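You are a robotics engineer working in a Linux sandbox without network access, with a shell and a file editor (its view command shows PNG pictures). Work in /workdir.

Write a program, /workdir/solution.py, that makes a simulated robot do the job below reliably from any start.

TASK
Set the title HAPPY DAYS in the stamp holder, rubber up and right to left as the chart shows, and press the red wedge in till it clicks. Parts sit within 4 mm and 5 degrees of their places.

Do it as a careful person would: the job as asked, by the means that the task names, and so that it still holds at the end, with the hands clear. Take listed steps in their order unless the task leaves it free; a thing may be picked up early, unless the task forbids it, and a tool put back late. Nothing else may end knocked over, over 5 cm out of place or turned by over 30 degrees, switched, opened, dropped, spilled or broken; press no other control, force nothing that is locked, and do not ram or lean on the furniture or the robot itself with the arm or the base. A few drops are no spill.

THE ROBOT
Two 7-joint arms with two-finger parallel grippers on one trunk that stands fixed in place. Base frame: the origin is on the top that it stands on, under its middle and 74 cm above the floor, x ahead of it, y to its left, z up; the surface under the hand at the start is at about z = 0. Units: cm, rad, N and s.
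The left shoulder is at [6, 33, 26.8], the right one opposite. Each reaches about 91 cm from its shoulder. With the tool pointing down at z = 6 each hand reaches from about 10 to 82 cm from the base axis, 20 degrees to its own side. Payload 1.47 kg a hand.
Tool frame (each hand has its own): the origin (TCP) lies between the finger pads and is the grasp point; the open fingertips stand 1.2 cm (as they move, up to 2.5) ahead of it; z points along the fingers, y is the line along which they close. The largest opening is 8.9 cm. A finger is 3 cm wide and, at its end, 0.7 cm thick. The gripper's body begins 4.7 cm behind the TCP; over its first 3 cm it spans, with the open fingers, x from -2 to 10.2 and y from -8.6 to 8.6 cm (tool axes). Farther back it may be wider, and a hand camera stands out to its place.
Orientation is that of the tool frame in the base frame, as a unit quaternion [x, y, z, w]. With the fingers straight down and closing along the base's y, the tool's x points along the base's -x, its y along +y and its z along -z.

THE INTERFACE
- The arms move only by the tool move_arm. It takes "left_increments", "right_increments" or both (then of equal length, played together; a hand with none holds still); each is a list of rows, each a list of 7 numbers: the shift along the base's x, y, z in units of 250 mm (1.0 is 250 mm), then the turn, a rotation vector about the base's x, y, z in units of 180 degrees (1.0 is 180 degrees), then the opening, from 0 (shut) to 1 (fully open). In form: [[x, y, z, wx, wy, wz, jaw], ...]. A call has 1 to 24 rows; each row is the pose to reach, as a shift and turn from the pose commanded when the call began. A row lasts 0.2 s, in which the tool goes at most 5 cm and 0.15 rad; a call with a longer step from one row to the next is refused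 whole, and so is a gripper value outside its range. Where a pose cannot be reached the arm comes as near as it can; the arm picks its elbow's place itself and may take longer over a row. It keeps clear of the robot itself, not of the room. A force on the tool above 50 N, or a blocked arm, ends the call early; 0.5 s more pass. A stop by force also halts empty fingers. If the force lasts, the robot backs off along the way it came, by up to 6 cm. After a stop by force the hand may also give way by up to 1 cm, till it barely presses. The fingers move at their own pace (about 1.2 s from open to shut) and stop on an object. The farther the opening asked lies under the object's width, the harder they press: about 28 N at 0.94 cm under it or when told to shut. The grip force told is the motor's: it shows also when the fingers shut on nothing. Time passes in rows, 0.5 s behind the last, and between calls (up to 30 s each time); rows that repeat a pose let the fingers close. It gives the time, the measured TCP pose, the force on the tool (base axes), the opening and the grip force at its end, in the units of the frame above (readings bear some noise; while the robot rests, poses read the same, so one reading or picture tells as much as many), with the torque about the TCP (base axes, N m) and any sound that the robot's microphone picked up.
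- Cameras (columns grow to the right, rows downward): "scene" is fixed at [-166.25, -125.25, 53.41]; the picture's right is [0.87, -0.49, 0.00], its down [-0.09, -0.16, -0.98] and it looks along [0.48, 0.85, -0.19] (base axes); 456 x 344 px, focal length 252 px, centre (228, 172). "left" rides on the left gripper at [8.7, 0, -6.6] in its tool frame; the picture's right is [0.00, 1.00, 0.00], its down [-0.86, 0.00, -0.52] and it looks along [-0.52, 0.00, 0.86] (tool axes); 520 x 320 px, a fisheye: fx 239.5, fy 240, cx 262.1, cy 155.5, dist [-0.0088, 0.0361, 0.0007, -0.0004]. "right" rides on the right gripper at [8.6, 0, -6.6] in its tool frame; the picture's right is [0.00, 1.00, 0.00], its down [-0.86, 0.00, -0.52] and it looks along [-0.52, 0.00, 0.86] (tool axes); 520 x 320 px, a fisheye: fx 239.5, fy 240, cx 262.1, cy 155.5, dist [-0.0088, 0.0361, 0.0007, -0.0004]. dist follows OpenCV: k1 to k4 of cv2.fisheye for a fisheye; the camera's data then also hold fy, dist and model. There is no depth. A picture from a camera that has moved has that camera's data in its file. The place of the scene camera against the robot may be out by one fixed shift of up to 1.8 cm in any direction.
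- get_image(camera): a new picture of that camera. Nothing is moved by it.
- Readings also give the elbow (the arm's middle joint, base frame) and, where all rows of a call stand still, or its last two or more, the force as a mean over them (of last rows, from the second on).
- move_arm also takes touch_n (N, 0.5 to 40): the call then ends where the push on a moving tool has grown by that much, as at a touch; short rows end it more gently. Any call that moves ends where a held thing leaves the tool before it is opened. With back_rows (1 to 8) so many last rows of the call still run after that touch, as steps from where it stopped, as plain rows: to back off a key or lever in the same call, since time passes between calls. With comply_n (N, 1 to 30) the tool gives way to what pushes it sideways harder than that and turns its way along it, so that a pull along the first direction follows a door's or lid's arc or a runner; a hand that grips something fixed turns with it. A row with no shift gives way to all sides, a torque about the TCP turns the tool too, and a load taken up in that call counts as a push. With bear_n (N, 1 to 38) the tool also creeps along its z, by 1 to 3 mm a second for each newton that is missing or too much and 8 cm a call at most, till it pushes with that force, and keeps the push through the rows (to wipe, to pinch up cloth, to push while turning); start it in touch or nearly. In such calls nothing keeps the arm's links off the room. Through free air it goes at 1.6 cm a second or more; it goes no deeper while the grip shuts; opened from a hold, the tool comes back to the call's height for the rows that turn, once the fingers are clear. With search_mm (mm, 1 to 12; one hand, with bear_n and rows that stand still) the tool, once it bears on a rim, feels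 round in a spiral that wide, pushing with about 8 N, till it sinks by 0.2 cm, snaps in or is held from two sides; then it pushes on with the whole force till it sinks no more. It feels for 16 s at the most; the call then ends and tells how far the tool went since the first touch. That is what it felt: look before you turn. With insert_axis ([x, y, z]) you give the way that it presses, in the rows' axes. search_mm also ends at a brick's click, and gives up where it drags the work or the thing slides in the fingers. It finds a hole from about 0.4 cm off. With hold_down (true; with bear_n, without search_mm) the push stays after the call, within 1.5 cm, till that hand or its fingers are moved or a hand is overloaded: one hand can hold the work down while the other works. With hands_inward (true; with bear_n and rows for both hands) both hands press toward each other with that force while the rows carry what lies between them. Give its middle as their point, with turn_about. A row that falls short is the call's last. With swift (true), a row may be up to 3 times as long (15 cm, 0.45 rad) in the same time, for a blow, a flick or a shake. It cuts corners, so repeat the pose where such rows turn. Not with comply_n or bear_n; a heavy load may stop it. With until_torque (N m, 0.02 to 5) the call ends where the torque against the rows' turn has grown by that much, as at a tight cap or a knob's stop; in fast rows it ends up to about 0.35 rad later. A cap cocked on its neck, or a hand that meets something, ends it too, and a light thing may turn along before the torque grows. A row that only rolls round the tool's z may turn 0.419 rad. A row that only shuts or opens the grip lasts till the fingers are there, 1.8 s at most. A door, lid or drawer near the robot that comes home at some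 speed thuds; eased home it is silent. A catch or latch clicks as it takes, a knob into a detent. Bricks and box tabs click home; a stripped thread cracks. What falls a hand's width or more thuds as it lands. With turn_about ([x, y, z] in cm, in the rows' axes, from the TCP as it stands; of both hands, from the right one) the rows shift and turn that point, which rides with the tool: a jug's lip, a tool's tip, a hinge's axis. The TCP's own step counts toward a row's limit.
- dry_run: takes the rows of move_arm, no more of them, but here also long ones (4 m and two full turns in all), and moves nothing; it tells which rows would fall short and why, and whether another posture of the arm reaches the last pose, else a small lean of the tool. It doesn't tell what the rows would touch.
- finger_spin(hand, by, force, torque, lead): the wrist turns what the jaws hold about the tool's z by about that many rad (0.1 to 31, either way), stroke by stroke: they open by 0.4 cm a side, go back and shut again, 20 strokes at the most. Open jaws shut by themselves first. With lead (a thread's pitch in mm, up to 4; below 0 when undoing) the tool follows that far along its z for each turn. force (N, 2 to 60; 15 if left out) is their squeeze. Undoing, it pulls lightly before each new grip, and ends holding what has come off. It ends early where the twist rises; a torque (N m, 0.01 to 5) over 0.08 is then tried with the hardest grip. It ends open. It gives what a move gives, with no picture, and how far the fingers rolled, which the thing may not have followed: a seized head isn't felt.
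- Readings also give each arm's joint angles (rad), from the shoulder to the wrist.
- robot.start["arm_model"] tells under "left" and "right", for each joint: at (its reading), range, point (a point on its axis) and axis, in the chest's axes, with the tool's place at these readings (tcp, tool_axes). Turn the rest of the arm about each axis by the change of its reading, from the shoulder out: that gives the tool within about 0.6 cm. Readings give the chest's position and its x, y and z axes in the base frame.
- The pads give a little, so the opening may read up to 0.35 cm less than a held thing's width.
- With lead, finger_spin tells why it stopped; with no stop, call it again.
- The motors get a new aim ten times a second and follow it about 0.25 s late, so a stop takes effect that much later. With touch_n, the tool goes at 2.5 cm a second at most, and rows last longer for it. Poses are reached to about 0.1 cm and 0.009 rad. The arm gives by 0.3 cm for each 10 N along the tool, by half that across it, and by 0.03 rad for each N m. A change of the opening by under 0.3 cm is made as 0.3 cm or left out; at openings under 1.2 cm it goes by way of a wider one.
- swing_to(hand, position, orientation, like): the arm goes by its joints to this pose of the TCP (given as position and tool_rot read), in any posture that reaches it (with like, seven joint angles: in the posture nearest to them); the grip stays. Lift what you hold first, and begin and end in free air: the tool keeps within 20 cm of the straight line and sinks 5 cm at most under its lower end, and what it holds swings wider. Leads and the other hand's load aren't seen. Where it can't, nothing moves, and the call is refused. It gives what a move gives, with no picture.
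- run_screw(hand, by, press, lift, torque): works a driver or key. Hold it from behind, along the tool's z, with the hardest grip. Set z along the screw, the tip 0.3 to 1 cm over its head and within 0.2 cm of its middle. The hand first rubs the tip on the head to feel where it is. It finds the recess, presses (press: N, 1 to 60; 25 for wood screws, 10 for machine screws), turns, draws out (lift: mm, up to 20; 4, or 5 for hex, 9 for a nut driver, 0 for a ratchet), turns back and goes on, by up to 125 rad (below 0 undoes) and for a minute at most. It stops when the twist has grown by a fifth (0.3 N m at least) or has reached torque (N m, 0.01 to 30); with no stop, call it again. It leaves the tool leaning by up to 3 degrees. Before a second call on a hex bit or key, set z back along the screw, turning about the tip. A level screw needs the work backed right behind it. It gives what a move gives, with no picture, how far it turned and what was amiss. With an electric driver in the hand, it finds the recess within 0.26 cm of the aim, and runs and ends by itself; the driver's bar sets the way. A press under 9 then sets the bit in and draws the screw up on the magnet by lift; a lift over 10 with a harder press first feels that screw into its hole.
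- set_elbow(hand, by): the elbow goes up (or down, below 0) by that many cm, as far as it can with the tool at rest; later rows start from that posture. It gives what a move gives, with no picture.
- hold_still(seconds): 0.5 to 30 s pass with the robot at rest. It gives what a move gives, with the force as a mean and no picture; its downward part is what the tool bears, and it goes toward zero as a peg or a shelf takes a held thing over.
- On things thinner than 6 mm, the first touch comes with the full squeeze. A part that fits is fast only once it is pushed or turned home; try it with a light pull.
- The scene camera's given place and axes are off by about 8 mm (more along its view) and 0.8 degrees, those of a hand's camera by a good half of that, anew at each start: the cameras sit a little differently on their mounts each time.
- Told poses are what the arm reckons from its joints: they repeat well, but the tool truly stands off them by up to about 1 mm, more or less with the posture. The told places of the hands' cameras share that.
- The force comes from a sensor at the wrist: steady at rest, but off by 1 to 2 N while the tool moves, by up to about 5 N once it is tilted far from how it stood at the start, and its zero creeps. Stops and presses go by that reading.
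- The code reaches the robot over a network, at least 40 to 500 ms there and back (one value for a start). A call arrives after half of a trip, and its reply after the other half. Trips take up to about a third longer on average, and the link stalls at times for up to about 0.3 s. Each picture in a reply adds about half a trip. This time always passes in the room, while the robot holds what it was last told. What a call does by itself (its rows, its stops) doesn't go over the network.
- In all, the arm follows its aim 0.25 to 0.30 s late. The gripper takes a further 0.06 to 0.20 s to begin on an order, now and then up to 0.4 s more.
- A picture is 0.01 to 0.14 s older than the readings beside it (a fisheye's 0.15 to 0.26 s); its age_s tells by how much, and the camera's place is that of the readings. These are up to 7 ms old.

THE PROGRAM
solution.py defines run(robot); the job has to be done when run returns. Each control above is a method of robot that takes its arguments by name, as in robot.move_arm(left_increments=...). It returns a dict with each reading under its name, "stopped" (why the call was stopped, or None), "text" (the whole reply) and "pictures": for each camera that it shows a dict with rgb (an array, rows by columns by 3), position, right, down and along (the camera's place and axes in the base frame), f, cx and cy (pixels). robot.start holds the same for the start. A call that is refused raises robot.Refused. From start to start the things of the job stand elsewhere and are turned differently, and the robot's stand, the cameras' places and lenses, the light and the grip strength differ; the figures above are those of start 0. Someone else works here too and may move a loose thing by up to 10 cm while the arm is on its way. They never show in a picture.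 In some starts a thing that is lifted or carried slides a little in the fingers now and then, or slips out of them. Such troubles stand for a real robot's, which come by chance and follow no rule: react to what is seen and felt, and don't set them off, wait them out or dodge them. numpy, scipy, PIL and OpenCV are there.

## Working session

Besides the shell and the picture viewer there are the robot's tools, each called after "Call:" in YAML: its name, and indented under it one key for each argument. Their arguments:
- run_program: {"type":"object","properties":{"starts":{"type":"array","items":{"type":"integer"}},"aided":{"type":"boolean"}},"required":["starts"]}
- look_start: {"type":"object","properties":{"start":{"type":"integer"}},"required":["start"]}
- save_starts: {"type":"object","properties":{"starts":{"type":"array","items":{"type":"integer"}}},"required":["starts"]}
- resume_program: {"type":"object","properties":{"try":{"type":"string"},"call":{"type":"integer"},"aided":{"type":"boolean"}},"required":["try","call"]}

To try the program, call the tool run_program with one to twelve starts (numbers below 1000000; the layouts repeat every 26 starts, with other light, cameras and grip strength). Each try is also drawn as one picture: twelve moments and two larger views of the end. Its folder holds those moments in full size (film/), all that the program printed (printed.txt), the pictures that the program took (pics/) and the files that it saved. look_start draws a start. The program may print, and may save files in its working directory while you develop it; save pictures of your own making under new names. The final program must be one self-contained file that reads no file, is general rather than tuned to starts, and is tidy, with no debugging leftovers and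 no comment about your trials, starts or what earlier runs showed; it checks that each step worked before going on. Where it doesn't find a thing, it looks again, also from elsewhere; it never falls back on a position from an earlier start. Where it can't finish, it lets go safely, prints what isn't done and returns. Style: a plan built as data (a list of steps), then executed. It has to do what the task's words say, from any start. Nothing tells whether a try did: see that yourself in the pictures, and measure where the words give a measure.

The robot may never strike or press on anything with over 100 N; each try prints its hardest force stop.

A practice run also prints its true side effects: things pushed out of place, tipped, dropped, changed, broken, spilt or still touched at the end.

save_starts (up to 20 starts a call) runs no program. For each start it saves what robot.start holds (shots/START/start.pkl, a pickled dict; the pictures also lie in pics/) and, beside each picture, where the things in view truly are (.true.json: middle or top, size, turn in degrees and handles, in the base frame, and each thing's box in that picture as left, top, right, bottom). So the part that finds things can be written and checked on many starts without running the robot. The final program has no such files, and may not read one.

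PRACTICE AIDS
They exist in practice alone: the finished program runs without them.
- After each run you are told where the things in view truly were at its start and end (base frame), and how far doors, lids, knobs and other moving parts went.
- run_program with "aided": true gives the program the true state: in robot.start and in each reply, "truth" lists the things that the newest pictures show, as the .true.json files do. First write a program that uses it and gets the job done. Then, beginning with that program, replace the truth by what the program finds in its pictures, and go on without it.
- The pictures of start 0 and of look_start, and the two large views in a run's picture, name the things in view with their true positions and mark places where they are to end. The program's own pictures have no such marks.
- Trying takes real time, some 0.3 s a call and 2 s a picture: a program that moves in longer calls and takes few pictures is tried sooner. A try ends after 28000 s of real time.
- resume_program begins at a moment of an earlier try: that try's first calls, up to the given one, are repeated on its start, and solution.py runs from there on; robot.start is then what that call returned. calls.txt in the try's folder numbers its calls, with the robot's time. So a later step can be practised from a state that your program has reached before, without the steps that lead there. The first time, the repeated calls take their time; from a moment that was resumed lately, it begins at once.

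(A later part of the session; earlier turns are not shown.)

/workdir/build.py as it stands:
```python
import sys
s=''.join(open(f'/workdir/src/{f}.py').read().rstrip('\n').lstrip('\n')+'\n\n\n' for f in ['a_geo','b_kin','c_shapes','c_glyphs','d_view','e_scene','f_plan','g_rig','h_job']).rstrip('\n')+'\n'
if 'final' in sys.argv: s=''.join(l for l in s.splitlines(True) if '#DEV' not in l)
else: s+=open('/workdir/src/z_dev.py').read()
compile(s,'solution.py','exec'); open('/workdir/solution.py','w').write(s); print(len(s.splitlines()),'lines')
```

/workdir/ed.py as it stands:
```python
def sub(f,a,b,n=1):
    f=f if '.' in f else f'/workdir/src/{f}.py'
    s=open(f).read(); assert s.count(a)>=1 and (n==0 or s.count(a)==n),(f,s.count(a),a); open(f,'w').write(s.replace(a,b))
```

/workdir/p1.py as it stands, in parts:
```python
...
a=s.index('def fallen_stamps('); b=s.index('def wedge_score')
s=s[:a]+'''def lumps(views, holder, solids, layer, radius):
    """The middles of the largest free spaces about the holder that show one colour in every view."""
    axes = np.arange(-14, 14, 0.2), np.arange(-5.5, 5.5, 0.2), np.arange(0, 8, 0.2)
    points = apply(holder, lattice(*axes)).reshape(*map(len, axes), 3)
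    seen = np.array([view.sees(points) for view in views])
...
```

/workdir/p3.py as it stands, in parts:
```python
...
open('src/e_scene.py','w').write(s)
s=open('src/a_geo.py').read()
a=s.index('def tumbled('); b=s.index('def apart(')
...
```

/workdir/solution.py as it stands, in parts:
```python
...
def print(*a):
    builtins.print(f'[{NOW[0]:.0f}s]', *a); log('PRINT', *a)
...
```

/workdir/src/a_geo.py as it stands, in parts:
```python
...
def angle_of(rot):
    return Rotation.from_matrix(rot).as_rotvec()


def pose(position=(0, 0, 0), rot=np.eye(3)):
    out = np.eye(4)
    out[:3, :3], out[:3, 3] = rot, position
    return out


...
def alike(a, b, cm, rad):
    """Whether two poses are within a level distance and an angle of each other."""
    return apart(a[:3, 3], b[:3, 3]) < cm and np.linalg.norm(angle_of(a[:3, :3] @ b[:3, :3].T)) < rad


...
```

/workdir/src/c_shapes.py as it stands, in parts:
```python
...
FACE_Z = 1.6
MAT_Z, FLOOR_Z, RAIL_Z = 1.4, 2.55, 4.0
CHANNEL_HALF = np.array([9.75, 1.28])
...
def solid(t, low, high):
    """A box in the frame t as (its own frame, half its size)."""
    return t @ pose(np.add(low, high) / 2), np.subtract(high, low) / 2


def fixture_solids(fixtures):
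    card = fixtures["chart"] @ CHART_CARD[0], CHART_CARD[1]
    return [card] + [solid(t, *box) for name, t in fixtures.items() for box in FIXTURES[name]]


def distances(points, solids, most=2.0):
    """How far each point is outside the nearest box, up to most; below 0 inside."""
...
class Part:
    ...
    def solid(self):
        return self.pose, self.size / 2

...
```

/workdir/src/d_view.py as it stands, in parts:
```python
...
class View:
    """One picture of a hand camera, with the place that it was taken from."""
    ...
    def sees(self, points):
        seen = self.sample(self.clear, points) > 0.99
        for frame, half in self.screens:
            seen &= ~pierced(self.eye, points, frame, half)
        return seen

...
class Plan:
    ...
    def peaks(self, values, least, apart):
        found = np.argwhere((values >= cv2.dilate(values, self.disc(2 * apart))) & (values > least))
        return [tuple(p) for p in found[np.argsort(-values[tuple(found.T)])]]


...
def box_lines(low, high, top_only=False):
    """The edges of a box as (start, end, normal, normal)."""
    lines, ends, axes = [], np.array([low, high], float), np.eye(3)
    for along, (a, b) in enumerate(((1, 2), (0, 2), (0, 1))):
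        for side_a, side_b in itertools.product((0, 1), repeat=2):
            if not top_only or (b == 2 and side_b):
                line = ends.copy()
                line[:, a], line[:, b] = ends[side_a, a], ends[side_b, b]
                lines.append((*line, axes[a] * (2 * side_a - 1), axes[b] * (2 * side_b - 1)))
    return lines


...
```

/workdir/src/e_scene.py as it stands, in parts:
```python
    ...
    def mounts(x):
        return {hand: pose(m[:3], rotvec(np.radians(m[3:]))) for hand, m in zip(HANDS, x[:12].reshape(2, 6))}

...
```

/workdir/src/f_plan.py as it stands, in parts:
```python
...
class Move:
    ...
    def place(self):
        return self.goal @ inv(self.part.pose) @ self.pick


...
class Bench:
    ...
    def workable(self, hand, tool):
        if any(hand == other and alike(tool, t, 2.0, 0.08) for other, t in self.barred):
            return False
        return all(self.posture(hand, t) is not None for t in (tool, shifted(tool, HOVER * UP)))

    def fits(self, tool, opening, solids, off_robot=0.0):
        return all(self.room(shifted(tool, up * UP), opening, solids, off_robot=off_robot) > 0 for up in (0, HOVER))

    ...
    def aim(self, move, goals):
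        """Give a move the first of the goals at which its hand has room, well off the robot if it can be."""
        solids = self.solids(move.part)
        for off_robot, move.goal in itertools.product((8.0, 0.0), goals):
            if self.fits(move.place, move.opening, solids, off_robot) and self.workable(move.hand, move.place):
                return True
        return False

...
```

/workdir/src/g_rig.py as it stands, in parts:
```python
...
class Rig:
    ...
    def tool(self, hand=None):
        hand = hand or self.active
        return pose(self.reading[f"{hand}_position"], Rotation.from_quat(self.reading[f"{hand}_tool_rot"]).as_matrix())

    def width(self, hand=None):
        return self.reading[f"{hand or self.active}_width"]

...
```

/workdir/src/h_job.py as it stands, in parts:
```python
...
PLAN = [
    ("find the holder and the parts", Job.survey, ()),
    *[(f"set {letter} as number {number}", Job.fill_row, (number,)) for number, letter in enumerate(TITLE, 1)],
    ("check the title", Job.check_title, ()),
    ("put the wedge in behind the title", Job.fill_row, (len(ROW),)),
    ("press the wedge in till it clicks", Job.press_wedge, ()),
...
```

```bash
cd /workdir && python3 build.py final && cat > tidy.py <<'E'
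import ast,re,collections
s=open('solution.py').read(); t=ast.parse(s)
words=collections.Counter(re.findall(r'[A-Za-z_]\w*',s))
defs=set()
for n in ast.walk(t):
    if isinstance(n,(ast.FunctionDef,ast.ClassDef)): defs.add(n.name)
    if isinstance(n,ast.Name) and isinstance(n.ctx,ast.Store): defs.add(n.id)
    if isinstance(n,ast.Attribute) and isinstance(n.ctx,ast.Store): defs.add(n.attr)
    if isinstance(n,ast.alias): defs.add(n.asname or n.name)
loads={n.id for n in ast.walk(t) if isinstance(n,ast.Name) and isinstance(n.ctx,ast.Load)}|{n.attr for n in ast.walk(t) if isinstance(n,ast.Attribute) and isinstance(n.ctx,ast.Load)}
print('unused',sorted(defs-loads))
import builtins
for f in ast.walk(t):
    if isinstance(f,ast.FunctionDef):
        st={n.id for n in ast.walk(f) if isinstance(n,ast.Name) and isinstance(n.ctx,ast.Store)}|{a.arg for a in f.args.args}
        ld={n.id for n in ast.walk(f) if isinstance(n,ast.Name) and isinstance(n.ctx,ast.Load)}
        if st-ld-{'_','self'}: print('local',f.name,st-ld-{'_','self'})
args={a.arg for n in ast.walk(t) if isinstance(n,ast.arguments) for a in n.args+n.kwonlyargs+[x for x in (n.vararg,n.kwarg) if x]}
print('undefined',{n.id for n in ast.walk(t) if isinstance(n,ast.Name)}-defs-args-set(dir(builtins)))
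print('long',[(i+1,len(l)) for i,l in enumerate(s.splitlines()) if len(l)>120])
print([l for l in s.splitlines() if re.search(r'LAST|DEV|truth|open\(|pickle|print\(',l)])
E
python3 tidy.py
```

```text
1858 lines
unused ['RAIL_Z', '_', '__init__']
local box_lines {'along'}
undefined {'trouble'}
long [(511, 123), (560, 136), (779, 127), (781, 136), (811, 133), (924, 121), (1028, 124), (1192, 122), (1199, 126), (1244, 124), (1261, 121), (1294, 121), (1300, 135), (1393, 121), (1607, 136), (1661, 124)]
['    def in_the_open(self, hand, q):', '            postures[1:1] = [bench.in_the_open(hand, q) for q in postures]', '                print(f"{name}: {trouble}")', '            print(f"Stopped: {trouble}. Not done: " + "; ".join(aim for aim, _, _ in PLAN[number:]))']
```

```bash
cd /workdir && awk 'length>120{print NR": "$0}' solution.py; cat ed.py; cat src/z_dev.py; cat rep.py
```

```text
511:             faces = sum((eye @ side.T > (self.points * side).sum(1)).astype(np.int8) for side in (self.first, self.second))
560:             + [(a + s * half * across, b + s * half * across, n, s * across) for a, b, n in zip(ring, ahead, normals) for s in (-1, 1)])
779:         sums = [ndimage.uniform_filter(covered, size, mode="constant", cval=0.7) * size.prod() for size in (inner, inner + 12)]
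781:         fits = [fitted(name, pose(places[peak], found["board"][:3, :3])) for peak in local.peaks(contrast, 0.7 * contrast.max(), 3)[:4]]
811:     return sorted((view for view in views if view.sees(ball).mean() > 0.8), key=lambda view: np.linalg.norm(view.eye - point))[:most]
924:     return min(np.median([np.log(view.sample(view.red, apply(t, half)) + 8).std() for view in views]) for half in halves)
1028:     points, hints = laid_out(views, fixtures, plan, 1.2, lambda view, at: cv2.blur(redness(view, at), plan.disc(1.0).shape))
1192:             if not any(old.checked and old.name == part.name and np.linalg.norm(old.at - part.at) < 0.4 for old in there):
1199:         around = [solid(np.eye(4), (-99, -99, -9), (99, 99, 0)), solid(self.fixtures["board"], (-99, 25.5, -9), (99, 99, 99))]
1244:             if self.fits(move.pick, move.opening, solids) and self.workable(move.hand, move.pick) and self.aim(move, goals):
1261:         free = (distances(places, others, 9.0) > 4.4) & (distances(places, fixture_solids(self.fixtures)[:1], 9.0) > 8.5)
1294:         moves = (self.plan(part, grasps, self.spots(part, tipped_up(part.pose[:3, :3], side)), active) for side in sides)
1300:         return [part for part in self.parts if distances(apply(part.pose, skin(-part.size / 2, part.size / 2, 0.6)), [lane]).min() < 0]
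1393:         view = View(reply["pictures"][self.active], self.active, self.tool(), self.width(), self.mounts.get(self.active))
1607:         crowding = [other for other in bench.parts if other not in parts and other.name in to_come and apart(other.at, parts[0].at) < 9]
1661:         moved = np.linalg.norm(t[:3, 3] - part.at) > 0.2 or np.linalg.norm(angle_of(t[:3, :3] @ part.pose[:3, :3].T)) > 0.09
def sub(f,a,b,n=1):
    f=f if '.' in f else f'/workdir/src/{f}.py'
    s=open(f).read(); assert s.count(a)>=1 and (n==0 or s.count(a)==n),(f,s.count(a),a); open(f,'w').write(s.replace(a,b))


import pickle, sys, time, builtins, traceback
np.set_printoptions(precision=2, suppress=True, linewidth=200, legacy='1.25')
LAST = {}; SHOTS = []; _log = open('log.txt', 'w'); NOW = [0]
def log(*a, quiet=False):
    _log.write(('   . ' if quiet else '') + f'[{NOW[0]:.0f}s #{len(SHOTS) - 1}] ' + ' '.join(str(x) for x in a) + '\n'); _log.flush()
def print(*a):
    builtins.print(f'[{NOW[0]:.0f}s]', *a); log('PRINT', *a)
def trace(rig, r):
    NOW[0] = r['time_s']; h = rig.active
    log(sys._getframe(2).f_code.co_name, h[0], r[h + '_position'], 'F', r[h + '_contact_force'], 'w', r[h + '_width'], 'q', [round(a, 1) for a in r[h + '_joint angles']], (r['stopped'] or '')[:150], r.get('heard') or '', quiet=True)
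def keep(rig, view, reply):
    p = dict(reply['pictures'][view.hand]); p['png'] = cv2.imencode('.png', np.asarray(p.pop('rgb'), np.uint8))[1]
    p.update(tag=sys._getframe(2).f_code.co_name, hand=view.hand, tcp=view.tool, width=view.opening, truth=reply.get('truth'), time=NOW[0],
             load=rig.load and (rig.load.name, rig.load.pose), parts=[(q.name, q.pose, q.sure, q.checked) for q in rig.bench.parts], row=[(q.name, q.pose) for q in rig.bench.row])
    SHOTS.append(p); LAST['rig'] = rig
def versus(name, t):
    c = [q for q in SHOTS[-1]['truth'] or [] if ('stamp' in q['name'][5:] or q['name'] == 'red wedge') and np.linalg.norm(t[:3, 3] - q['centre']) < 1.5]
    return [('TRUE', q['name'], (q['centre'] - t[:3, 3]).round(2).tolist(), round((q['yaw'] - heading(t[:3, 0]) + 180) % 360 - 180), q['tilt']) for q in c]
_run = run
def run(robot):
    try: _run(robot)
    except Exception: log(traceback.format_exc()); raise
    finally:
        log('END cpu', round(time.process_time()))
        if 'rig' in LAST: pickle.dump(dict(shots=SHOTS, mounts=LAST['rig'].mounts, fixtures=LAST['rig'].bench.fixtures), open('run.pkl', 'wb'))
"""compact report of runs: python3 rep.py PREFIX [-v]"""
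import sys,glob,re,os
for d in sorted(glob.glob(f'runs/{sys.argv[1]}*'),key=lambda d:int(d.split('start')[1].split('_')[0])):
    if not os.path.exists(d+'/log.txt'): continue
    L=[l.rstrip() for l in open(d+'/log.txt')]
    M=[l for l in L if not l.startswith('   .')]
    c=lambda w:sum(w in l for l in M)
    print('==',d[5:],M[-1][:40],'picks',c('PICK'),'noted',c('] noted'),'surveys',c('] bench'),'refused',c('] refused'),'lowered',c('lowered'))
    last=None
    for l in M:
        if 'PRINT' in l or 'Error' in l or '] dry' in l:
            k=l.split('] ',1)[-1]
            if k!=last: print('    ',l[:170])
            last=k
```

```bash
cd /workdir && python3 - <<'E'
from ed import sub
sub('c_shapes','MAT_Z, FLOOR_Z, RAIL_Z = 1.4, 2.55, 4.0','MAT_Z, FLOOR_Z = 1.4, 2.55')
sub('d_view','for along, (a, b) in enumerate(((1, 2), (0, 2), (0, 1))):','for a, b in ((1, 2), (0, 2), (0, 1)):')
sub('d_view','''.sum(1)).astype(np.int8) for side in (self.first, self.second))''','''.sum(1)).astype(np.int8)
                        for side in (self.first, self.second))''')
sub('d_view','''n, s * across) for a, b, n in zip(ring, ahead, normals) for s in (-1, 1)])''','''n, s * across)
               for a, b, n in zip(ring, ahead, normals) for s in (-1, 1)])''')
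sub('e_scene','''* size.prod() for size in (inner, inner + 12)]''','''* size.prod()
                for size in (inner, inner + 12)]''')
sub('e_scene','''[:3, :3])) for peak in local.peaks(''','''[:3, :3]))
                for peak in local.peaks(''')
sub('e_scene','''    return sorted((view for view in views if view.sees(ball).mean() > 0.8), key=lambda view: np.linalg.norm(view.eye - point))[:most]''','''    showing = [view for view in views if view.sees(ball).mean() > 0.8]
    return sorted(showing, key=lambda view: np.linalg.norm(view.eye - point))[:most]''')
sub('e_scene','''.std() for view in views]) for half in halves)''','''.std() for view in views])
               for half in halves)''')
sub('e_scene','''plan, 1.2, lambda view, at: cv2.blur(''','''plan, 1.2,
                             lambda view, at: cv2.blur(''')
sub('f_plan','''np.linalg.norm(old.at - part.at) < 0.4 for old in there):''','''np.linalg.norm(old.at - part.at) < 0.4
                       for old in there):''')
sub('f_plan','''(99, 99, 0)), solid(self.fixtures["board"]''','''(99, 99, 0)),
                  solid(self.fixtures["board"]''')
sub('f_plan','''            if self.fits(move.pick, move.opening, solids) and self.workable(move.hand, move.pick) and self.aim(move, goals):
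''','''            grippable = self.fits(move.pick, move.opening, solids) and self.workable(move.hand, move.pick)
            if grippable and self.aim(move, goals):
''')
sub('f_plan','''        free = (distances(places, others, 9.0) > 4.4) & (distances(places, fixture_solids(self.fixtures)[:1], 9.0) > 8.5)
''','''        card = fixture_solids(self.fixtures)[:1]
        free = (distances(places, others, 9.0) > 4.4) & (distances(places, card, 9.0) > 8.5)
''')
sub('f_plan','''side)), active) for side in sides)''','''side)), active)
                 for side in sides)''')
sub('f_plan','''        return [part for part in self.parts if distances(''','''        return [part for part in self.parts
                if distances(''')
sub('g_rig','''        view = View(reply["pictures"][self.active], self.active, self.tool(), self.width(), self.mounts.get(self.active))
''','''        picture = reply["pictures"][self.active]
        view = View(picture, self.active, self.tool(), self.width(), self.mounts.get(self.active))
''')
sub('h_job','''        crowding = [other for other in bench.parts if other not in parts''','''        crowding = [other for other in bench.parts
                    if other not in parts''')
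sub('h_job','''        moved = np.linalg.norm(t[:3, 3] - part.at) > 0.2 or np.linalg.norm(angle_of(t[:3, :3] @ part.pose[:3, :3].T)) > 0.09
''','''        moved = np.linalg.norm(t[:3, 3] - part.at) > 0.2 or not alike(t, part.pose, 0.2, 0.09)
''')
s=open('src/a_geo.py').read()
if not s.startswith('"""'):
    open('src/a_geo.py','w').write('''"""Set the title HAPPY DAYS in the stamp holder and lock it with the red wedge.

The hand cameras find the holder and the parts. The parts go into the holder's channel one by one, by sight and
touch; stamps that lie or stand awkwardly are first set upright on a free place. PLAN, at the end, lists the steps.
Lengths are in cm, and poses are 4 x 4 matrices in the base frame.
"""

'''+s)
E
python3 build.py final && python3 tidy.py; python3 build.py
```

```text
1880 lines
unused ['_', '__init__']
undefined {'trouble'}
long []
['    def in_the_open(self, hand, q):', '            postures[1:1] = [bench.in_the_open(hand, q) for q in postures]', '                print(f"{name}: {trouble}")', '            print(f"Stopped: {trouble}. Not done: " + "; ".join(aim for aim, _, _ in PLAN[number:]))']
1928 lines
```

Call:
run_program:
  starts: [104,105,106,107,108,109,110,112,113,114,115,116]
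  aided: false

```text
start 104: the program ran to its end; ended at 651 s after 371 calls; force stops 0; side effects: none; picture: runs/023_start104/film.png
truly, at the start (base frame, cm): letter h stamp middle [32.5, 9.5, 3.0], turned -86.0 degrees; letter a stamp middle [20.8, -24.0, 3.0], turned 82.0 degrees; letter p stamp middle [21.4, -3.2, 3.0], turned -83.0 degrees; letter p stamp middle [32.5, -33.5, 3.0], turned -83.0 degrees; letter y stamp middle [22.1, -43.2, 3.0], turned 146.0 degrees; star stamp middle [36.5, -1.6, 3.0], turned 5.0 degrees; letter d stamp middle [33.1, -26.8, 3.0], turned -110.0 degrees; letter a stamp middle [28.8, 9.1, 3.0], turned 171.0 degrees; letter y stamp middle [33.4, 17.2, 3.0], turned -172.0 degrees; letter s stamp middle [17.8, -37.2, 1.6], turned -110.0 degrees; red wedge middle [40.0, 14.5, 3.4], turned -90.0 degrees; letter r stamp middle [39.5, -31.0, 3.0], turned -96.0 degrees; letter o stamp middle [32.5, -39.0, 3.0], turned -83.0 degrees; stamp chart middle [48.5, -12.0, 7.8], turned -90.0 degrees; letter b stamp middle [32.5, 4.0, 3.0], turned -86.0 degrees; wedge stand middle [40.0, 14.5, 2.3], turned -90.0 degrees
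truly, at the end (base frame, cm): letter h stamp middle [30.5, -20.8, 4.2], turned -90.0 degrees; letter a stamp middle [30.5, -8.2, 4.2], turned -90.0 degrees; letter p stamp middle [30.6, -15.4, 4.2], turned -90.0 degrees; letter p stamp middle [30.6, -17.2, 4.2], turned -90.0 degrees; letter y stamp middle [30.6, -6.4, 4.2], turned -90.0 degrees; star stamp middle [30.6, -11.8, 4.2], turned -90.0 degrees; letter d stamp middle [30.6, -10.0, 4.2], turned -90.0 degrees; letter a stamp middle [30.6, -19.0, 4.2], turned -90.0 degrees; letter y stamp middle [30.6, -13.6, 4.2], turned -90.0 degrees; letter s stamp middle [30.6, -4.6, 4.2], turned -90.0 degrees; red wedge middle [30.6, -2.8, 4.2], turned 90.0 degrees; stamp holder middle [30.5, -11.9, 2.7], turned -90.0 degrees; green project board middle [37.0, -12.0, 1.2], turned -90.0 degrees; letter r stamp middle [39.5, -31.0, 3.0], turned -96.0 degrees; stamp chart middle [48.5, -12.0, 7.8], turned -90.0 degrees; letter b stamp middle [32.5, 4.0, 3.0], turned -86.0 degrees

start 105: the program ran to its end; ended at 526 s after 288 calls; force stops 0; side effects: none; picture: runs/023_start105/film.png
truly, at the start (base frame, cm): letter h stamp middle [33.8, 24.5, 3.0], turned 134.0 degrees; letter a stamp middle [24.8, -10.2, 3.0], turned 8.0 degrees; letter p stamp middle [15.8, 22.2, 1.6], turned 116.0 degrees; letter p stamp middle [32.5, -18.5, 3.0], turned -83.0 degrees; letter y stamp middle [28.6, -30.1, 3.0], turned 141.0 degrees; star stamp middle [41.5, 24.0, 3.0], turned 77.0 degrees; letter d stamp middle [36.3, -11.9, 3.0], turned 58.0 degrees; letter a stamp middle [27.3, 24.8, 3.0], turned -18.0 degrees; letter y stamp middle [35.0, 33.3, 3.0], turned -69.0 degrees; letter s stamp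 middle [18.4, -16.8, 1.6], turned 161.0 degrees; red wedge middle [45.1, 27.2, 3.0], turned -94.0 degrees; letter r stamp middle [39.5, -16.0, 3.0], turned -96.0 degrees; stamp chart middle [48.5, 3.0, 7.8], turned -90.0 degrees; wedge stand middle [40.0, 29.5, 2.3], turned -90.0 degrees; stamp holder middle [30.5, 3.0, 2.7], turned -90.0 degrees; green project board middle [37.0, 3.0, 1.2], turned -90.0 degrees
truly, at the end (base frame, cm): letter h stamp middle [30.5, -5.8, 4.2], turned -90.0 degrees; letter a stamp middle [30.5, 6.8, 4.2], turned -90.0 degrees; letter p stamp middle [30.6, -0.4, 4.2], turned -90.0 degrees; letter p stamp middle [30.5, -2.2, 4.2], turned -90.0 degrees; letter y stamp middle [30.5, 8.6, 4.2], turned -90.0 degrees; star stamp middle [30.6, 3.2, 4.2], turned -90.0 degrees; letter d stamp middle [30.5, 5.0, 4.2], turned -90.0 degrees; letter a stamp middle [30.5, -4.0, 4.2], turned -90.0 degrees; letter y stamp middle [30.6, 1.4, 4.2], turned -90.0 degrees; letter s stamp middle [30.6, 10.4, 4.2], turned -90.0 degrees; red wedge middle [30.5, 12.2, 4.2], turned 90.0 degrees; stamp holder middle [30.5, 3.0, 2.7], turned -90.0 degrees; green project board middle [37.0, 3.0, 1.2], turned -90.0 degrees; letter r stamp middle [39.5, -16.0, 3.0], turned -96.0 degrees; stamp chart middle [48.5, 3.0, 7.8], turned -90.0 degrees; letter b stamp middle [32.5, 19.0, 3.0], turned -86.0 degrees

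start 106: the program ran to its end; ended at 716 s after 402 calls; force stops 0; side effects: none; picture: runs/023_start106/film.png
truly, at the start (base frame, cm): letter h stamp middle [32.5, 14.5, 3.0], turned -86.0 degrees; letter a stamp middle [22.0, -11.4, 3.0], turned 37.0 degrees; letter p stamp middle [24.3, 5.7, 3.0], turned -112.0 degrees; letter p stamp middle [32.5, -28.5, 3.0], turned -83.0 degrees; letter y stamp middle [18.7, -33.7, 1.6], turned -59.0 degrees; star stamp middle [46.5, 11.6, 3.0], turned 7.0 degrees; letter d stamp middle [32.5, -23.0, 3.0], turned -96.0 degrees; letter a stamp middle [20.6, 12.2, 3.0], turned 89.0 degrees; letter y stamp middle [34.0, 19.3, 3.0], turned 24.0 degrees; letter s stamp middle [22.6, -28.9, 3.0], turned 120.0 degrees; red wedge middle [45.1, 24.0, 3.0], turned 155.0 degrees; stamp chart middle [48.5, -7.0, 7.8], turned -90.0 degrees; letter r stamp middle [39.5, -26.0, 3.0], turned -96.0 degrees; wedge stand middle [40.0, 19.5, 2.3], turned -90.0 degrees; green project board middle [37.0, -7.0, 1.2], turned -90.0 degrees; stamp holder middle [30.5, -7.0, 2.7], turned -90.0 degrees
truly, at the end (base frame, cm): letter h stamp middle [30.5, -15.8, 4.2], turned -90.0 degrees; letter a stamp middle [30.5, -14.0, 4.2], turned -90.0 degrees; letter p stamp middle [30.5, -10.4, 4.2], turned -90.0 degrees; letter p stamp middle [30.5, -12.2, 4.2], turned -90.0 degrees; letter y stamp middle [30.5, -1.4, 4.2], turned -90.0 degrees; star stamp middle [30.5, -6.8, 4.2], turned -90.0 degrees; letter d stamp middle [30.6, -5.0, 4.2], turned -90.0 degrees; letter a stamp middle [30.5, -3.2, 4.2], turned -90.0 degrees; letter y stamp middle [30.5, -8.6, 4.2], turned -90.0 degrees; letter s stamp middle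 [30.5, 0.4, 4.2], turned -90.0 degrees; red wedge middle [30.5, 2.2, 4.2], turned -90.0 degrees; stamp holder middle [30.5, -6.9, 2.7], turned -90.0 degrees; green project board middle [37.0, -7.0, 1.2], turned -90.0 degrees; letter r stamp middle [39.5, -26.0, 3.0], turned -96.0 degrees; stamp chart middle [48.5, -7.0, 7.8], turned -90.0 degrees; letter b stamp middle [32.5, 9.0, 3.0], turned -86.0 degrees
[135s] A: it slipped out of the fingers
[230s] P: it is no longer where it was seen
[250s] P: it slipped out of the fingers
[276s] P: it slipped out of the fingers

start 107: the program ran to its end; ended at 603 s after 353 calls; force stops 0; side effects: none; picture: runs/023_start107/film.png
truly, at the start (base frame, cm): letter h stamp middle [32.5, 24.5, 3.0], turned -86.0 degrees; letter a stamp middle [20.7, -8.1, 3.0], turned -128.0 degrees; letter p stamp middle [17.9, 15.8, 1.6], turned 23.0 degrees; letter p stamp middle [32.5, -18.5, 3.0], turned -83.0 degrees; letter y stamp middle [23.8, -29.3, 3.0], turned -15.0 degrees; star stamp middle [39.5, 22.0, 3.0], turned -86.0 degrees; letter d stamp middle [32.5, -13.0, 3.0], turned -96.0 degrees; letter a stamp middle [18.7, 21.1, 1.6], turned 131.0 degrees; letter y stamp middle [32.5, 30.0, 3.0], turned -83.0 degrees; letter s stamp middle [17.4, -17.2, 1.6], turned -79.0 degrees; red wedge middle [34.1, 37.1, 3.0], turned -170.0 degrees; stamp chart middle [48.5, 3.0, 7.8], turned -90.0 degrees; stamp holder middle [30.5, 3.0, 2.7], turned -90.0 degrees; green project board middle [37.0, 3.0, 1.2], turned -90.0 degrees; letter r stamp middle [39.5, -16.0, 3.0], turned -96.0 degrees; wedge stand middle [40.0, 29.5, 2.3], turned -90.0 degrees
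truly, at the end (base frame, cm): letter h stamp middle [30.5, -5.8, 4.2], turned -90.0 degrees; letter a stamp middle [30.5, -4.0, 4.2], turned -90.0 degrees; letter p stamp middle [30.5, -2.2, 4.2], turned -90.0 degrees; letter p stamp middle [30.5, -0.4, 4.2], turned -90.0 degrees; letter y stamp middle [30.5, 1.4, 4.2], turned -90.0 degrees; star stamp middle [30.5, 3.2, 4.2], turned -90.0 degrees; letter d stamp middle [30.6, 5.0, 4.2], turned -90.0 degrees; letter a stamp middle [30.6, 6.8, 4.2], turned -90.0 degrees; letter y stamp middle [30.6, 8.6, 4.2], turned -90.0 degrees; letter s stamp middle [30.5, 10.4, 4.2], turned -90.0 degrees; red wedge middle [30.5, 12.2, 4.2], turned 90.0 degrees; stamp holder middle [30.5, 3.1, 2.7], turned -90.0 degrees; green project board middle [37.0, 3.0, 1.2], turned -90.0 degrees; letter r stamp middle [39.5, -16.0, 3.0], turned -96.0 degrees; stamp chart middle [48.5, 3.0, 7.8], turned -90.0 degrees; letter b stamp middle [32.5, 19.0, 3.0], turned -86.0 degrees
[95s] H: it slipped out of the fingers
[195s] P: it slipped out of the fingers
[408s] A: the grip missed

start 108: the program ran to its end; ended at 929 s after 496 calls; force stops 0; side effects: none; picture: runs/023_start108/film.png
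truly, at the start (base frame, cm): letter h stamp middle [32.5, 24.5, 3.0], turned -86.0 degrees; letter a stamp middle [23.5, -12.6, 3.0], turned 22.0 degrees; letter p stamp middle [22.8, 14.0, 3.0], turned -62.0 degrees; letter p stamp middle [32.5, -18.5, 3.0], turned -83.0 degrees; letter y stamp middle [17.2, -29.1, 0.9], turned 115.0 degrees; star stamp middle [44.9, 22.0, 3.0], turned 42.0 degrees; letter d stamp middle [35.1, -13.5, 3.0], turned -69.0 degrees; letter a stamp middle [28.2, 25.4, 3.0], turned 30.0 degrees; letter y stamp middle [35.2, 32.5, 3.0], turned 48.0 degrees; letter s stamp middle [19.0, -20.4, 1.6], turned -28.0 degrees; red wedge middle [46.1, 28.0, 3.0], turned -152.0 degrees; letter r stamp middle [39.5, -16.0, 3.0], turned -96.0 degrees; stamp chart middle [48.5, 3.0, 7.8], turned -90.0 degrees; wedge stand middle [40.0, 29.5, 2.3], turned -90.0 degrees; stamp holder middle [30.5, 3.0, 2.7], turned -90.0 degrees; letter b stamp middle [32.5, 19.0, 3.0], turned -86.0 degrees
truly, at the end (base frame, cm): letter h stamp middle [30.6, -5.8, 4.2], turned -90.0 degrees; letter a stamp middle [30.6, -4.0, 4.2], turned -90.0 degrees; letter p stamp middle [30.6, -0.4, 4.2], turned -90.0 degrees; letter p stamp middle [30.5, -2.2, 4.2], turned -90.0 degrees; letter y stamp middle [30.6, 8.6, 4.2], turned -90.0 degrees; star stamp middle [30.6, 3.2, 4.2], turned -90.0 degrees; letter d stamp middle [30.6, 5.0, 4.2], turned -90.0 degrees; letter a stamp middle [30.6, 6.8, 4.2], turned -90.0 degrees; letter y stamp middle [30.6, 1.4, 4.2], turned -90.0 degrees; letter s stamp middle [30.6, 10.4, 4.2], turned -90.0 degrees; red wedge middle [30.6, 12.2, 4.2], turned 90.0 degrees; stamp holder middle [30.5, 3.0, 2.7], turned -90.0 degrees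; green project board middle [37.0, 3.0, 1.2], turned -90.0 degrees; letter r stamp middle [39.5, -16.0, 3.0], turned -96.0 degrees; stamp chart middle [48.5, 3.0, 7.8], turned -90.0 degrees; letter b stamp middle [32.5, 19.0, 3.0], turned -86.0 degrees
[109s] H: it slipped out of the fingers
[283s] H: it slipped out of the fingers
[408s] A: it slipped out of the fingers

start 109: the program ran to its end; ended at 667 s after 383 calls; force stops 0; side effects: none; picture: runs/023_start109/film.png
truly, at the start (base frame, cm): letter h stamp middle [32.5, 24.5, 3.0], turned -86.0 degrees; letter a stamp middle [28.4, -15.8, 3.0], turned 58.0 degrees; letter p stamp middle [25.7, 12.0, 3.0], turned 73.0 degrees; letter p stamp middle [32.5, -18.5, 3.0], turned -83.0 degrees; letter y stamp middle [16.8, -24.5, 1.6], turned 146.0 degrees; star stamp middle [42.5, 24.3, 3.0], turned -32.0 degrees; letter d stamp middle [32.3, -11.2, 3.0], turned 164.0 degrees; letter a stamp middle [16.5, 28.6, 0.9], turned -2.0 degrees; letter y stamp middle [32.5, 30.0, 3.0], turned -83.0 degrees; letter s stamp middle [22.6, -19.8, 3.0], turned -176.0 degrees; red wedge middle [34.2, 38.2, 3.0], turned 47.0 degrees; stamp chart middle [48.5, 3.0, 7.8], turned -90.0 degrees; letter v stamp middle [25.5, 30.0, 3.0], turned -90.0 degrees; wedge stand middle [40.0, 29.5, 2.3], turned -90.0 degrees; letter b stamp middle [32.5, 19.0, 3.0], turned -86.0 degrees; letter r stamp middle [39.5, -16.0, 3.0], turned -96.0 degrees
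truly, at the end (base frame, cm): letter h stamp middle [30.5, -5.8, 4.2], turned -90.0 degrees; letter a stamp middle [30.6, -4.0, 4.2], turned -90.0 degrees; letter p stamp middle [30.5, -0.4, 4.2], turned -90.0 degrees; letter p stamp middle [30.6, -2.2, 4.2], turned -90.0 degrees; letter y stamp middle [30.6, 8.6, 4.2], turned -90.0 degrees; star stamp middle [30.5, 3.2, 4.2], turned -90.0 degrees; letter d stamp middle [30.6, 5.0, 4.2], turned -90.0 degrees; letter a stamp middle [30.5, 6.8, 4.2], turned -90.0 degrees; letter y stamp middle [30.5, 1.4, 4.2], turned -90.0 degrees; letter s stamp middle [30.6, 10.4, 4.2], turned -90.0 degrees; red wedge middle [30.5, 12.1, 4.2], turned -90.0 degrees; stamp holder middle [30.5, 3.0, 2.7], turned -90.0 degrees; green project board middle [37.0, 3.0, 1.2], turned -90.0 degrees; letter r stamp middle [39.5, -16.0, 3.0], turned -96.0 degrees; stamp chart middle [48.5, 3.0, 7.8], turned -90.0 degrees; letter b stamp middle [32.5, 19.0, 3.0], turned -86.0 degrees

start 110: the program ran to its end; ended at 801 s after 426 calls; force stops 0; side effects: none; picture: runs/023_start110/film.png
truly, at the start (base frame, cm): letter h stamp middle [34.3, 14.1, 3.0], turned 41.0 degrees; letter a stamp middle [16.3, -23.5, 1.6], turned 11.0 degrees; letter p stamp middle [24.1, 8.1, 3.0], turned 45.0 degrees; letter p stamp middle [32.5, -28.5, 3.0], turned -83.0 degrees; letter y stamp middle [16.0, -29.5, 0.9], turned 168.0 degrees; star stamp middle [45.8, 11.5, 3.0], turned -94.0 degrees; letter d stamp middle [33.0, -24.2, 3.0], turned -85.0 degrees; letter a stamp middle [25.5, 14.5, 3.0], turned -90.0 degrees; letter y stamp middle [35.6, 19.2, 3.0], turned 31.0 degrees; letter s stamp middle [25.0, -27.0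, 3.0], turned 80.0 degrees; red wedge middle [45.1, 25.2, 3.0], turned -165.0 degrees; wedge stand middle [40.0, 19.5, 2.3], turned -90.0 degrees; stamp chart middle [48.5, -7.0, 7.8], turned -90.0 degrees; letter b stamp middle [32.5, 9.0, 3.0], turned -86.0 degrees; letter r stamp middle [39.5, -26.0, 3.0], turned -96.0 degrees; stamp holder middle [30.5, -7.0, 2.7], turned -90.0 degrees
truly, at the end (base frame, cm): letter h stamp middle [30.5, -15.8, 4.2], turned -90.0 degrees; letter a stamp middle [30.5, -3.2, 4.2], turned -90.0 degrees; letter p stamp middle [30.6, -10.4, 4.2], turned -90.0 degrees; letter p stamp middle [30.6, -12.2, 4.2], turned -90.0 degrees; letter y stamp middle [30.6, -1.4, 4.2], turned -90.0 degrees; star stamp middle [30.6, -6.8, 4.2], turned -90.0 degrees; letter d stamp middle [30.5, -5.0, 4.2], turned -90.0 degrees; letter a stamp middle [30.5, -14.0, 4.2], turned -90.0 degrees; letter y stamp middle [30.6, -8.6, 4.2], turned -90.0 degrees; letter s stamp middle [30.5, 0.4, 4.2], turned -90.0 degrees; red wedge middle [30.5, 2.1, 4.2], turned 90.0 degrees; stamp holder middle [30.5, -7.0, 2.7], turned -90.0 degrees; green project board middle [37.0, -7.0, 1.2], turned -90.0 degrees; letter r stamp middle [39.5, -26.0, 3.0], turned -96.0 degrees; stamp chart middle [48.5, -7.0, 7.8], turned -90.0 degrees; letter b stamp middle [32.5, 9.0, 3.0], turned -86.0 degrees
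truly, parts that move: door lever turns from 0 (shut) to 40 (open) degrees: -0 at the start, -0 to -0 on the way, -0 at the end
[252s] Y: the grip missed
[446s] Y: no clear way for the arm
[460s] Y: no clear way for the arm
[480s] Y: no clear way for the arm

start 112: the program ran to its end; ended at 696 s after 369 calls; force stops 0; side effects: none; picture: runs/023_start112/film.png
truly, at the start (base frame, cm): letter h stamp middle [32.5, 9.5, 3.0], turned -86.0 degrees; letter a stamp middle [18.3, -22.7, 1.6], turned -178.0 degrees; letter p stamp middle [28.3, 2.0, 3.0], turned 42.0 degrees; letter p stamp middle [32.5, -33.5, 3.0], turned -83.0 degrees; letter y stamp middle [25.4, -41.3, 3.0], turned -137.0 degrees; star stamp middle [35.1, -3.4, 3.0], turned -154.0 degrees; letter d stamp middle [32.5, -28.0, 3.0], turned -96.0 degrees; letter a stamp middle [28.7, 9.4, 3.0], turned -5.0 degrees; letter y stamp middle [33.5, 18.8, 3.0], turned 81.0 degrees; letter s stamp middle [21.7, -29.6, 3.0], turned 143.0 degrees; red wedge middle [38.7, 11.6, 3.0], turned 78.0 degrees; letter r stamp middle [39.5, -31.0, 3.0], turned -96.0 degrees; wedge stand middle [40.0, 14.5, 2.3], turned -90.0 degrees; letter o stamp middle [32.5, -39.0, 3.0], turned -83.0 degrees; letter b stamp middle [32.5, 4.0, 3.0], turned -86.0 degrees; letter v stamp middle [25.5, 15.0, 3.0], turned -90.0 degrees
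truly, at the end (base frame, cm): letter h stamp middle [30.4, -20.8, 4.2], turned -90.0 degrees; letter a stamp middle [30.5, -8.2, 4.2], turned -90.0 degrees; letter p stamp middle [30.5, -15.4, 4.2], turned -90.0 degrees; letter p stamp middle [30.5, -17.2, 4.2], turned -90.0 degrees; letter y stamp middle [30.5, -13.6, 4.2], turned -90.0 degrees; star stamp middle [30.5, -11.8, 4.2], turned -90.0 degrees; letter d stamp middle [30.5, -10.0, 4.2], turned -90.0 degrees; letter a stamp middle [30.5, -19.0, 4.2], turned -90.0 degrees; letter y stamp middle [30.5, -6.4, 4.2], turned -90.0 degrees; letter s stamp middle [30.4, -4.6, 4.2], turned -90.0 degrees; red wedge middle [30.5, -2.9, 4.2], turned -90.0 degrees; stamp holder middle [30.5, -12.0, 2.7], turned -90.0 degrees; green project board middle [37.0, -12.0, 1.2], turned -90.0 degrees; letter r stamp middle [39.5, -31.0, 3.0], turned -96.0 degrees; stamp chart middle [48.5, -12.0, 7.8], turned -90.0 degrees; letter b stamp middle [32.5, 4.0, 3.0], turned -86.0 degrees
[297s] Y: it slipped out of the fingers

start 113: the program ran to its end; ended at 707 s after 357 calls; force stops 0; side effects: none; picture: runs/023_start113/film.png
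truly, at the start (base frame, cm): letter h stamp middle [32.5, 24.5, 3.0], turned -86.0 degrees; letter a stamp middle [17.3, -18.7, 1.2], turned 109.0 degrees; letter p stamp middle [22.3, 16.4, 3.0], turned -126.0 degrees; letter p stamp middle [32.5, -18.5, 3.0], turned -83.0 degrees; letter y stamp middle [19.3, -29.7, 1.6], turned -178.0 degrees; star stamp middle [36.7, 15.7, 3.0], turned -118.0 degrees; letter d stamp middle [34.7, -12.6, 3.0], turned 179.0 degrees; letter a stamp middle [28.6, 23.3, 3.0], turned -177.0 degrees; letter y stamp middle [33.3, 34.7, 3.0], turned -146.0 degrees; letter s stamp middle [23.2, -21.4, 3.0], turned -166.0 degrees; red wedge middle [36.6, 27.0, 3.0], turned -36.0 degrees; wedge stand middle [40.0, 29.5, 2.3], turned -90.0 degrees; stamp chart middle [48.5, 3.0, 7.8], turned -90.0 degrees; letter r stamp middle [39.5, -16.0, 3.0], turned -96.0 degrees; letter b stamp middle [32.5, 19.0, 3.0], turned -86.0 degrees; letter v stamp middle [25.5, 30.0, 3.0], turned -90.0 degrees
truly, at the end (base frame, cm): letter h stamp middle [30.6, -5.8, 4.2], turned -90.0 degrees; letter a stamp middle [30.5, 6.8, 4.2], turned -90.0 degrees; letter p stamp middle [30.6, -0.4, 4.2], turned -90.0 degrees; letter p stamp middle [30.6, -2.2, 4.2], turned -90.0 degrees; letter y stamp middle [30.5, 8.6, 4.2], turned -90.0 degrees; star stamp middle [30.5, 3.2, 4.2], turned -90.0 degrees; letter d stamp middle [30.6, 5.0, 4.2], turned -90.0 degrees; letter a stamp middle [30.5, -4.0, 4.2], turned -90.0 degrees; letter y stamp middle [30.5, 1.4, 4.2], turned -90.0 degrees; letter s stamp middle [30.5, 10.4, 4.2], turned -90.0 degrees; red wedge middle [30.5, 12.2, 4.2], turned 90.0 degrees; stamp holder middle [30.5, 3.0, 2.7], turned -90.0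 degrees; green project board middle [37.0, 3.0, 1.2], turned -90.0 degrees; letter r stamp middle [39.5, -16.0, 3.0], turned -96.0 degrees; stamp chart middle [48.5, 3.0, 7.8], turned -90.0 degrees; letter b stamp middle [32.5, 19.0, 3.0], turned -86.0 degrees

start 114: the program ran to its end; ended at 743 s after 402 calls; force stops 0; side effects: none; picture: runs/023_start114/film.png
truly, at the start (base frame, cm): letter h stamp middle [27.5, 19.5, 3.0], turned -86.0 degrees; letter a stamp middle [12.7, -13.8, 1.6], turned -140.0 degrees; letter p stamp middle [17.3, 13.5, 3.0], turned 149.0 degrees; letter p stamp middle [27.5, -23.5, 3.0], turned -83.0 degrees; letter y stamp middle [20.6, -35.0, 3.0], turned 110.0 degrees; star stamp middle [38.7, 17.6, 3.0], turned -14.0 degrees; letter d stamp middle [28.4, -19.6, 3.0], turned 71.0 degrees; letter a stamp middle [23.3, 19.1, 3.0], turned 12.0 degrees; letter y stamp middle [27.6, 27.7, 3.0], turned 158.0 degrees; letter s stamp middle [11.5, -22.2, 0.9], turned 60.0 degrees; red wedge middle [34.0, 28.4, 3.0], turned 38.0 degrees; stamp chart middle [43.5, -2.0, 7.8], turned -90.0 degrees; wedge stand middle [35.0, 24.5, 2.3], turned -90.0 degrees; letter r stamp middle [34.5, -21.0, 3.0], turned -96.0 degrees; green project board middle [32.0, -2.0, 1.2], turned -90.0 degrees; letter v stamp middle [20.5, 25.0, 3.0], turned -90.0 degrees
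truly, at the end (base frame, cm): letter h stamp middle [25.5, -10.8, 4.2], turned -90.0 degrees; letter a stamp middle [25.5, 1.8, 4.2], turned -90.0 degrees; letter p stamp middle [25.5, -5.4, 4.2], turned -90.0 degrees; letter p stamp middle [25.5, -7.2, 4.2], turned -90.0 degrees; letter y stamp middle [25.5, 3.6, 4.2], turned -90.0 degrees; star stamp middle [25.5, -1.8, 4.2], turned -90.0 degrees; letter d stamp middle [25.5, 0.0, 4.2], turned -90.0 degrees; letter a stamp middle [25.5, -9.0, 4.2], turned -90.0 degrees; letter y stamp middle [25.5, -3.6, 4.2], turned -90.0 degrees; letter s stamp middle [25.6, 5.4, 4.2], turned -90.0 degrees; red wedge middle [25.5, 7.2, 4.2], turned -90.0 degrees; stamp holder middle [25.5, -2.0, 2.7], turned -90.0 degrees; green project board middle [32.0, -2.0, 1.2], turned -90.0 degrees; letter r stamp middle [34.5, -21.0, 3.0], turned -96.0 degrees; stamp chart middle [43.5, -2.0, 7.8], turned -90.0 degrees; letter b stamp middle [27.5, 14.0, 3.0], turned -86.0 degrees
truly, parts that move: door lever turns from 0 (shut) to 40 (open) degrees: -0 at the start, -0 to -0 on the way, -0 at the end
[132s] A: it is no longer where it was seen
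[172s] A: it slipped out of the fingers

start 115: the program ran to its end; ended at 571 s after 317 calls; force stops 0; side effects: none; picture: runs/023_start115/film.png
truly, at the start (base frame, cm): letter h stamp middle [32.5, 24.5, 3.0], turned -86.0 degrees; letter a stamp middle [22.2, -2.0, 3.0], turned 54.0 degrees; letter p stamp middle [16.0, 12.3, 1.6], turned -140.0 degrees; letter p stamp middle [32.5, -18.5, 3.0], turned -83.0 degrees; letter y stamp middle [17.0, -20.7, 1.6], turned 86.0 degrees; star stamp middle [40.6, 21.1, 3.0], turned -124.0 degrees; letter d stamp middle [32.5, -13.0, 3.0], turned -96.0 degrees; letter a stamp middle [17.7, 24.5, 1.6], turned 47.0 degrees; letter y stamp middle [32.5, 30.0, 3.0], turned -83.0 degrees; letter s stamp middle [22.5, -18.3, 3.0], turned -171.0 degrees; red wedge middle [36.5, 26.5, 3.0], turned 49.0 degrees; stamp chart middle [48.5, 3.0, 7.8], turned -90.0 degrees; green project board middle [37.0, 3.0, 1.2], turned -90.0 degrees; letter r stamp middle [39.5, -16.0, 3.0], turned -96.0 degrees; stamp holder middle [30.5, 3.0, 2.7], turned -90.0 degrees; wedge stand middle [40.0, 29.5, 2.3], turned -90.0 degrees
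truly, at the end (base frame, cm): letter h stamp middle [30.6, -5.8, 4.2], turned -90.0 degrees; letter a stamp middle [30.5, -4.0, 4.2], turned -90.0 degrees; letter p stamp middle [30.5, -0.4, 4.2], turned -90.0 degrees; letter p stamp middle [30.5, -2.2, 4.2], turned -90.0 degrees; letter y stamp middle [30.5, 8.6, 4.2], turned -90.0 degrees; star stamp middle [30.5, 3.2, 4.2], turned -90.0 degrees; letter d stamp middle [30.6, 5.0, 4.2], turned -90.0 degrees; letter a stamp middle [30.5, 6.8, 4.2], turned -90.0 degrees; letter y stamp middle [30.5, 1.4, 4.2], turned -90.0 degrees; letter s stamp middle [30.5, 10.4, 4.2], turned -90.0 degrees; red wedge middle [30.5, 12.2, 4.2], turned -90.0 degrees; stamp holder middle [30.5, 3.0, 2.7], turned -90.0 degrees; green project board middle [37.0, 3.0, 1.2], turned -90.0 degrees; letter r stamp middle [39.5, -16.0, 3.0], turned -96.0 degrees; stamp chart middle [48.5, 3.0, 7.8], turned -90.0 degrees; letter b stamp middle [32.5, 19.0, 3.0], turned -86.0 degrees

start 116: the program ran to its end; ended at 585 s after 336 calls; force stops 0; side effects: none; picture: runs/023_start116/film.png
truly, at the start (base frame, cm): letter h stamp middle [32.5, 29.5, 3.0], turned -86.0 degrees; letter a stamp middle [22.6, -9.4, 3.0], turned -31.0 degrees; letter p stamp middle [18.2, 23.7, 1.6], turned -126.0 degrees; letter p stamp middle [32.5, -13.5, 3.0], turned -83.0 degrees; letter y stamp middle [15.8, -19.6, 1.6], turned 36.0 degrees; star stamp middle [40.0, 22.1, 3.0], turned -20.0 degrees; letter d stamp middle [32.5, -8.0, 3.0], turned -96.0 degrees; letter a stamp middle [18.2, 32.6, 1.6], turned 106.0 degrees; letter y stamp middle [34.5, 38.4, 3.0], turned -149.0 degrees; letter s stamp middle [26.1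, -16.7, 3.0], turned -81.0 degrees; red wedge middle [45.0, 35.0, 3.0], turned -21.0 degrees; stamp chart middle [48.5, 8.0, 7.8], turned -90.0 degrees; wedge stand middle [40.0, 34.5, 2.3], turned -90.0 degrees; stamp holder middle [30.5, 8.0, 2.7], turned -90.0 degrees; green project board middle [37.0, 8.0, 1.2], turned -90.0 degrees; letter v stamp middle [25.5, 35.0, 3.0], turned -90.0 degrees
truly, at the end (base frame, cm): letter h stamp middle [30.6, -0.8, 4.2], turned -90.0 degrees; letter a stamp middle [30.5, 1.0, 4.2], turned -90.0 degrees; letter p stamp middle [30.5, 4.6, 4.2], turned -90.0 degrees; letter p stamp middle [30.6, 2.8, 4.2], turned -90.0 degrees; letter y stamp middle [30.5, 13.6, 4.2], turned -90.0 degrees; star stamp middle [30.5, 8.2, 4.2], turned -90.0 degrees; letter d stamp middle [30.5, 10.0, 4.2], turned -90.0 degrees; letter a stamp middle [30.6, 11.8, 4.2], turned -90.0 degrees; letter y stamp middle [30.5, 6.4, 4.2], turned -90.0 degrees; letter s stamp middle [30.5, 15.4, 4.2], turned -90.0 degrees; red wedge middle [30.5, 17.2, 4.2], turned 90.0 degrees; stamp holder middle [30.5, 8.1, 2.7], turned -90.0 degrees; green project board middle [37.0, 8.0, 1.2], turned -90.0 degrees; letter r stamp middle [39.5, -11.0, 3.0], turned -96.0 degrees; stamp chart middle [48.5, 8.0, 7.8], turned -90.0 degrees; letter b stamp middle [32.5, 24.0, 3.0], turned -86.0 degrees
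[440s] Y: it slipped out of the fingers
```

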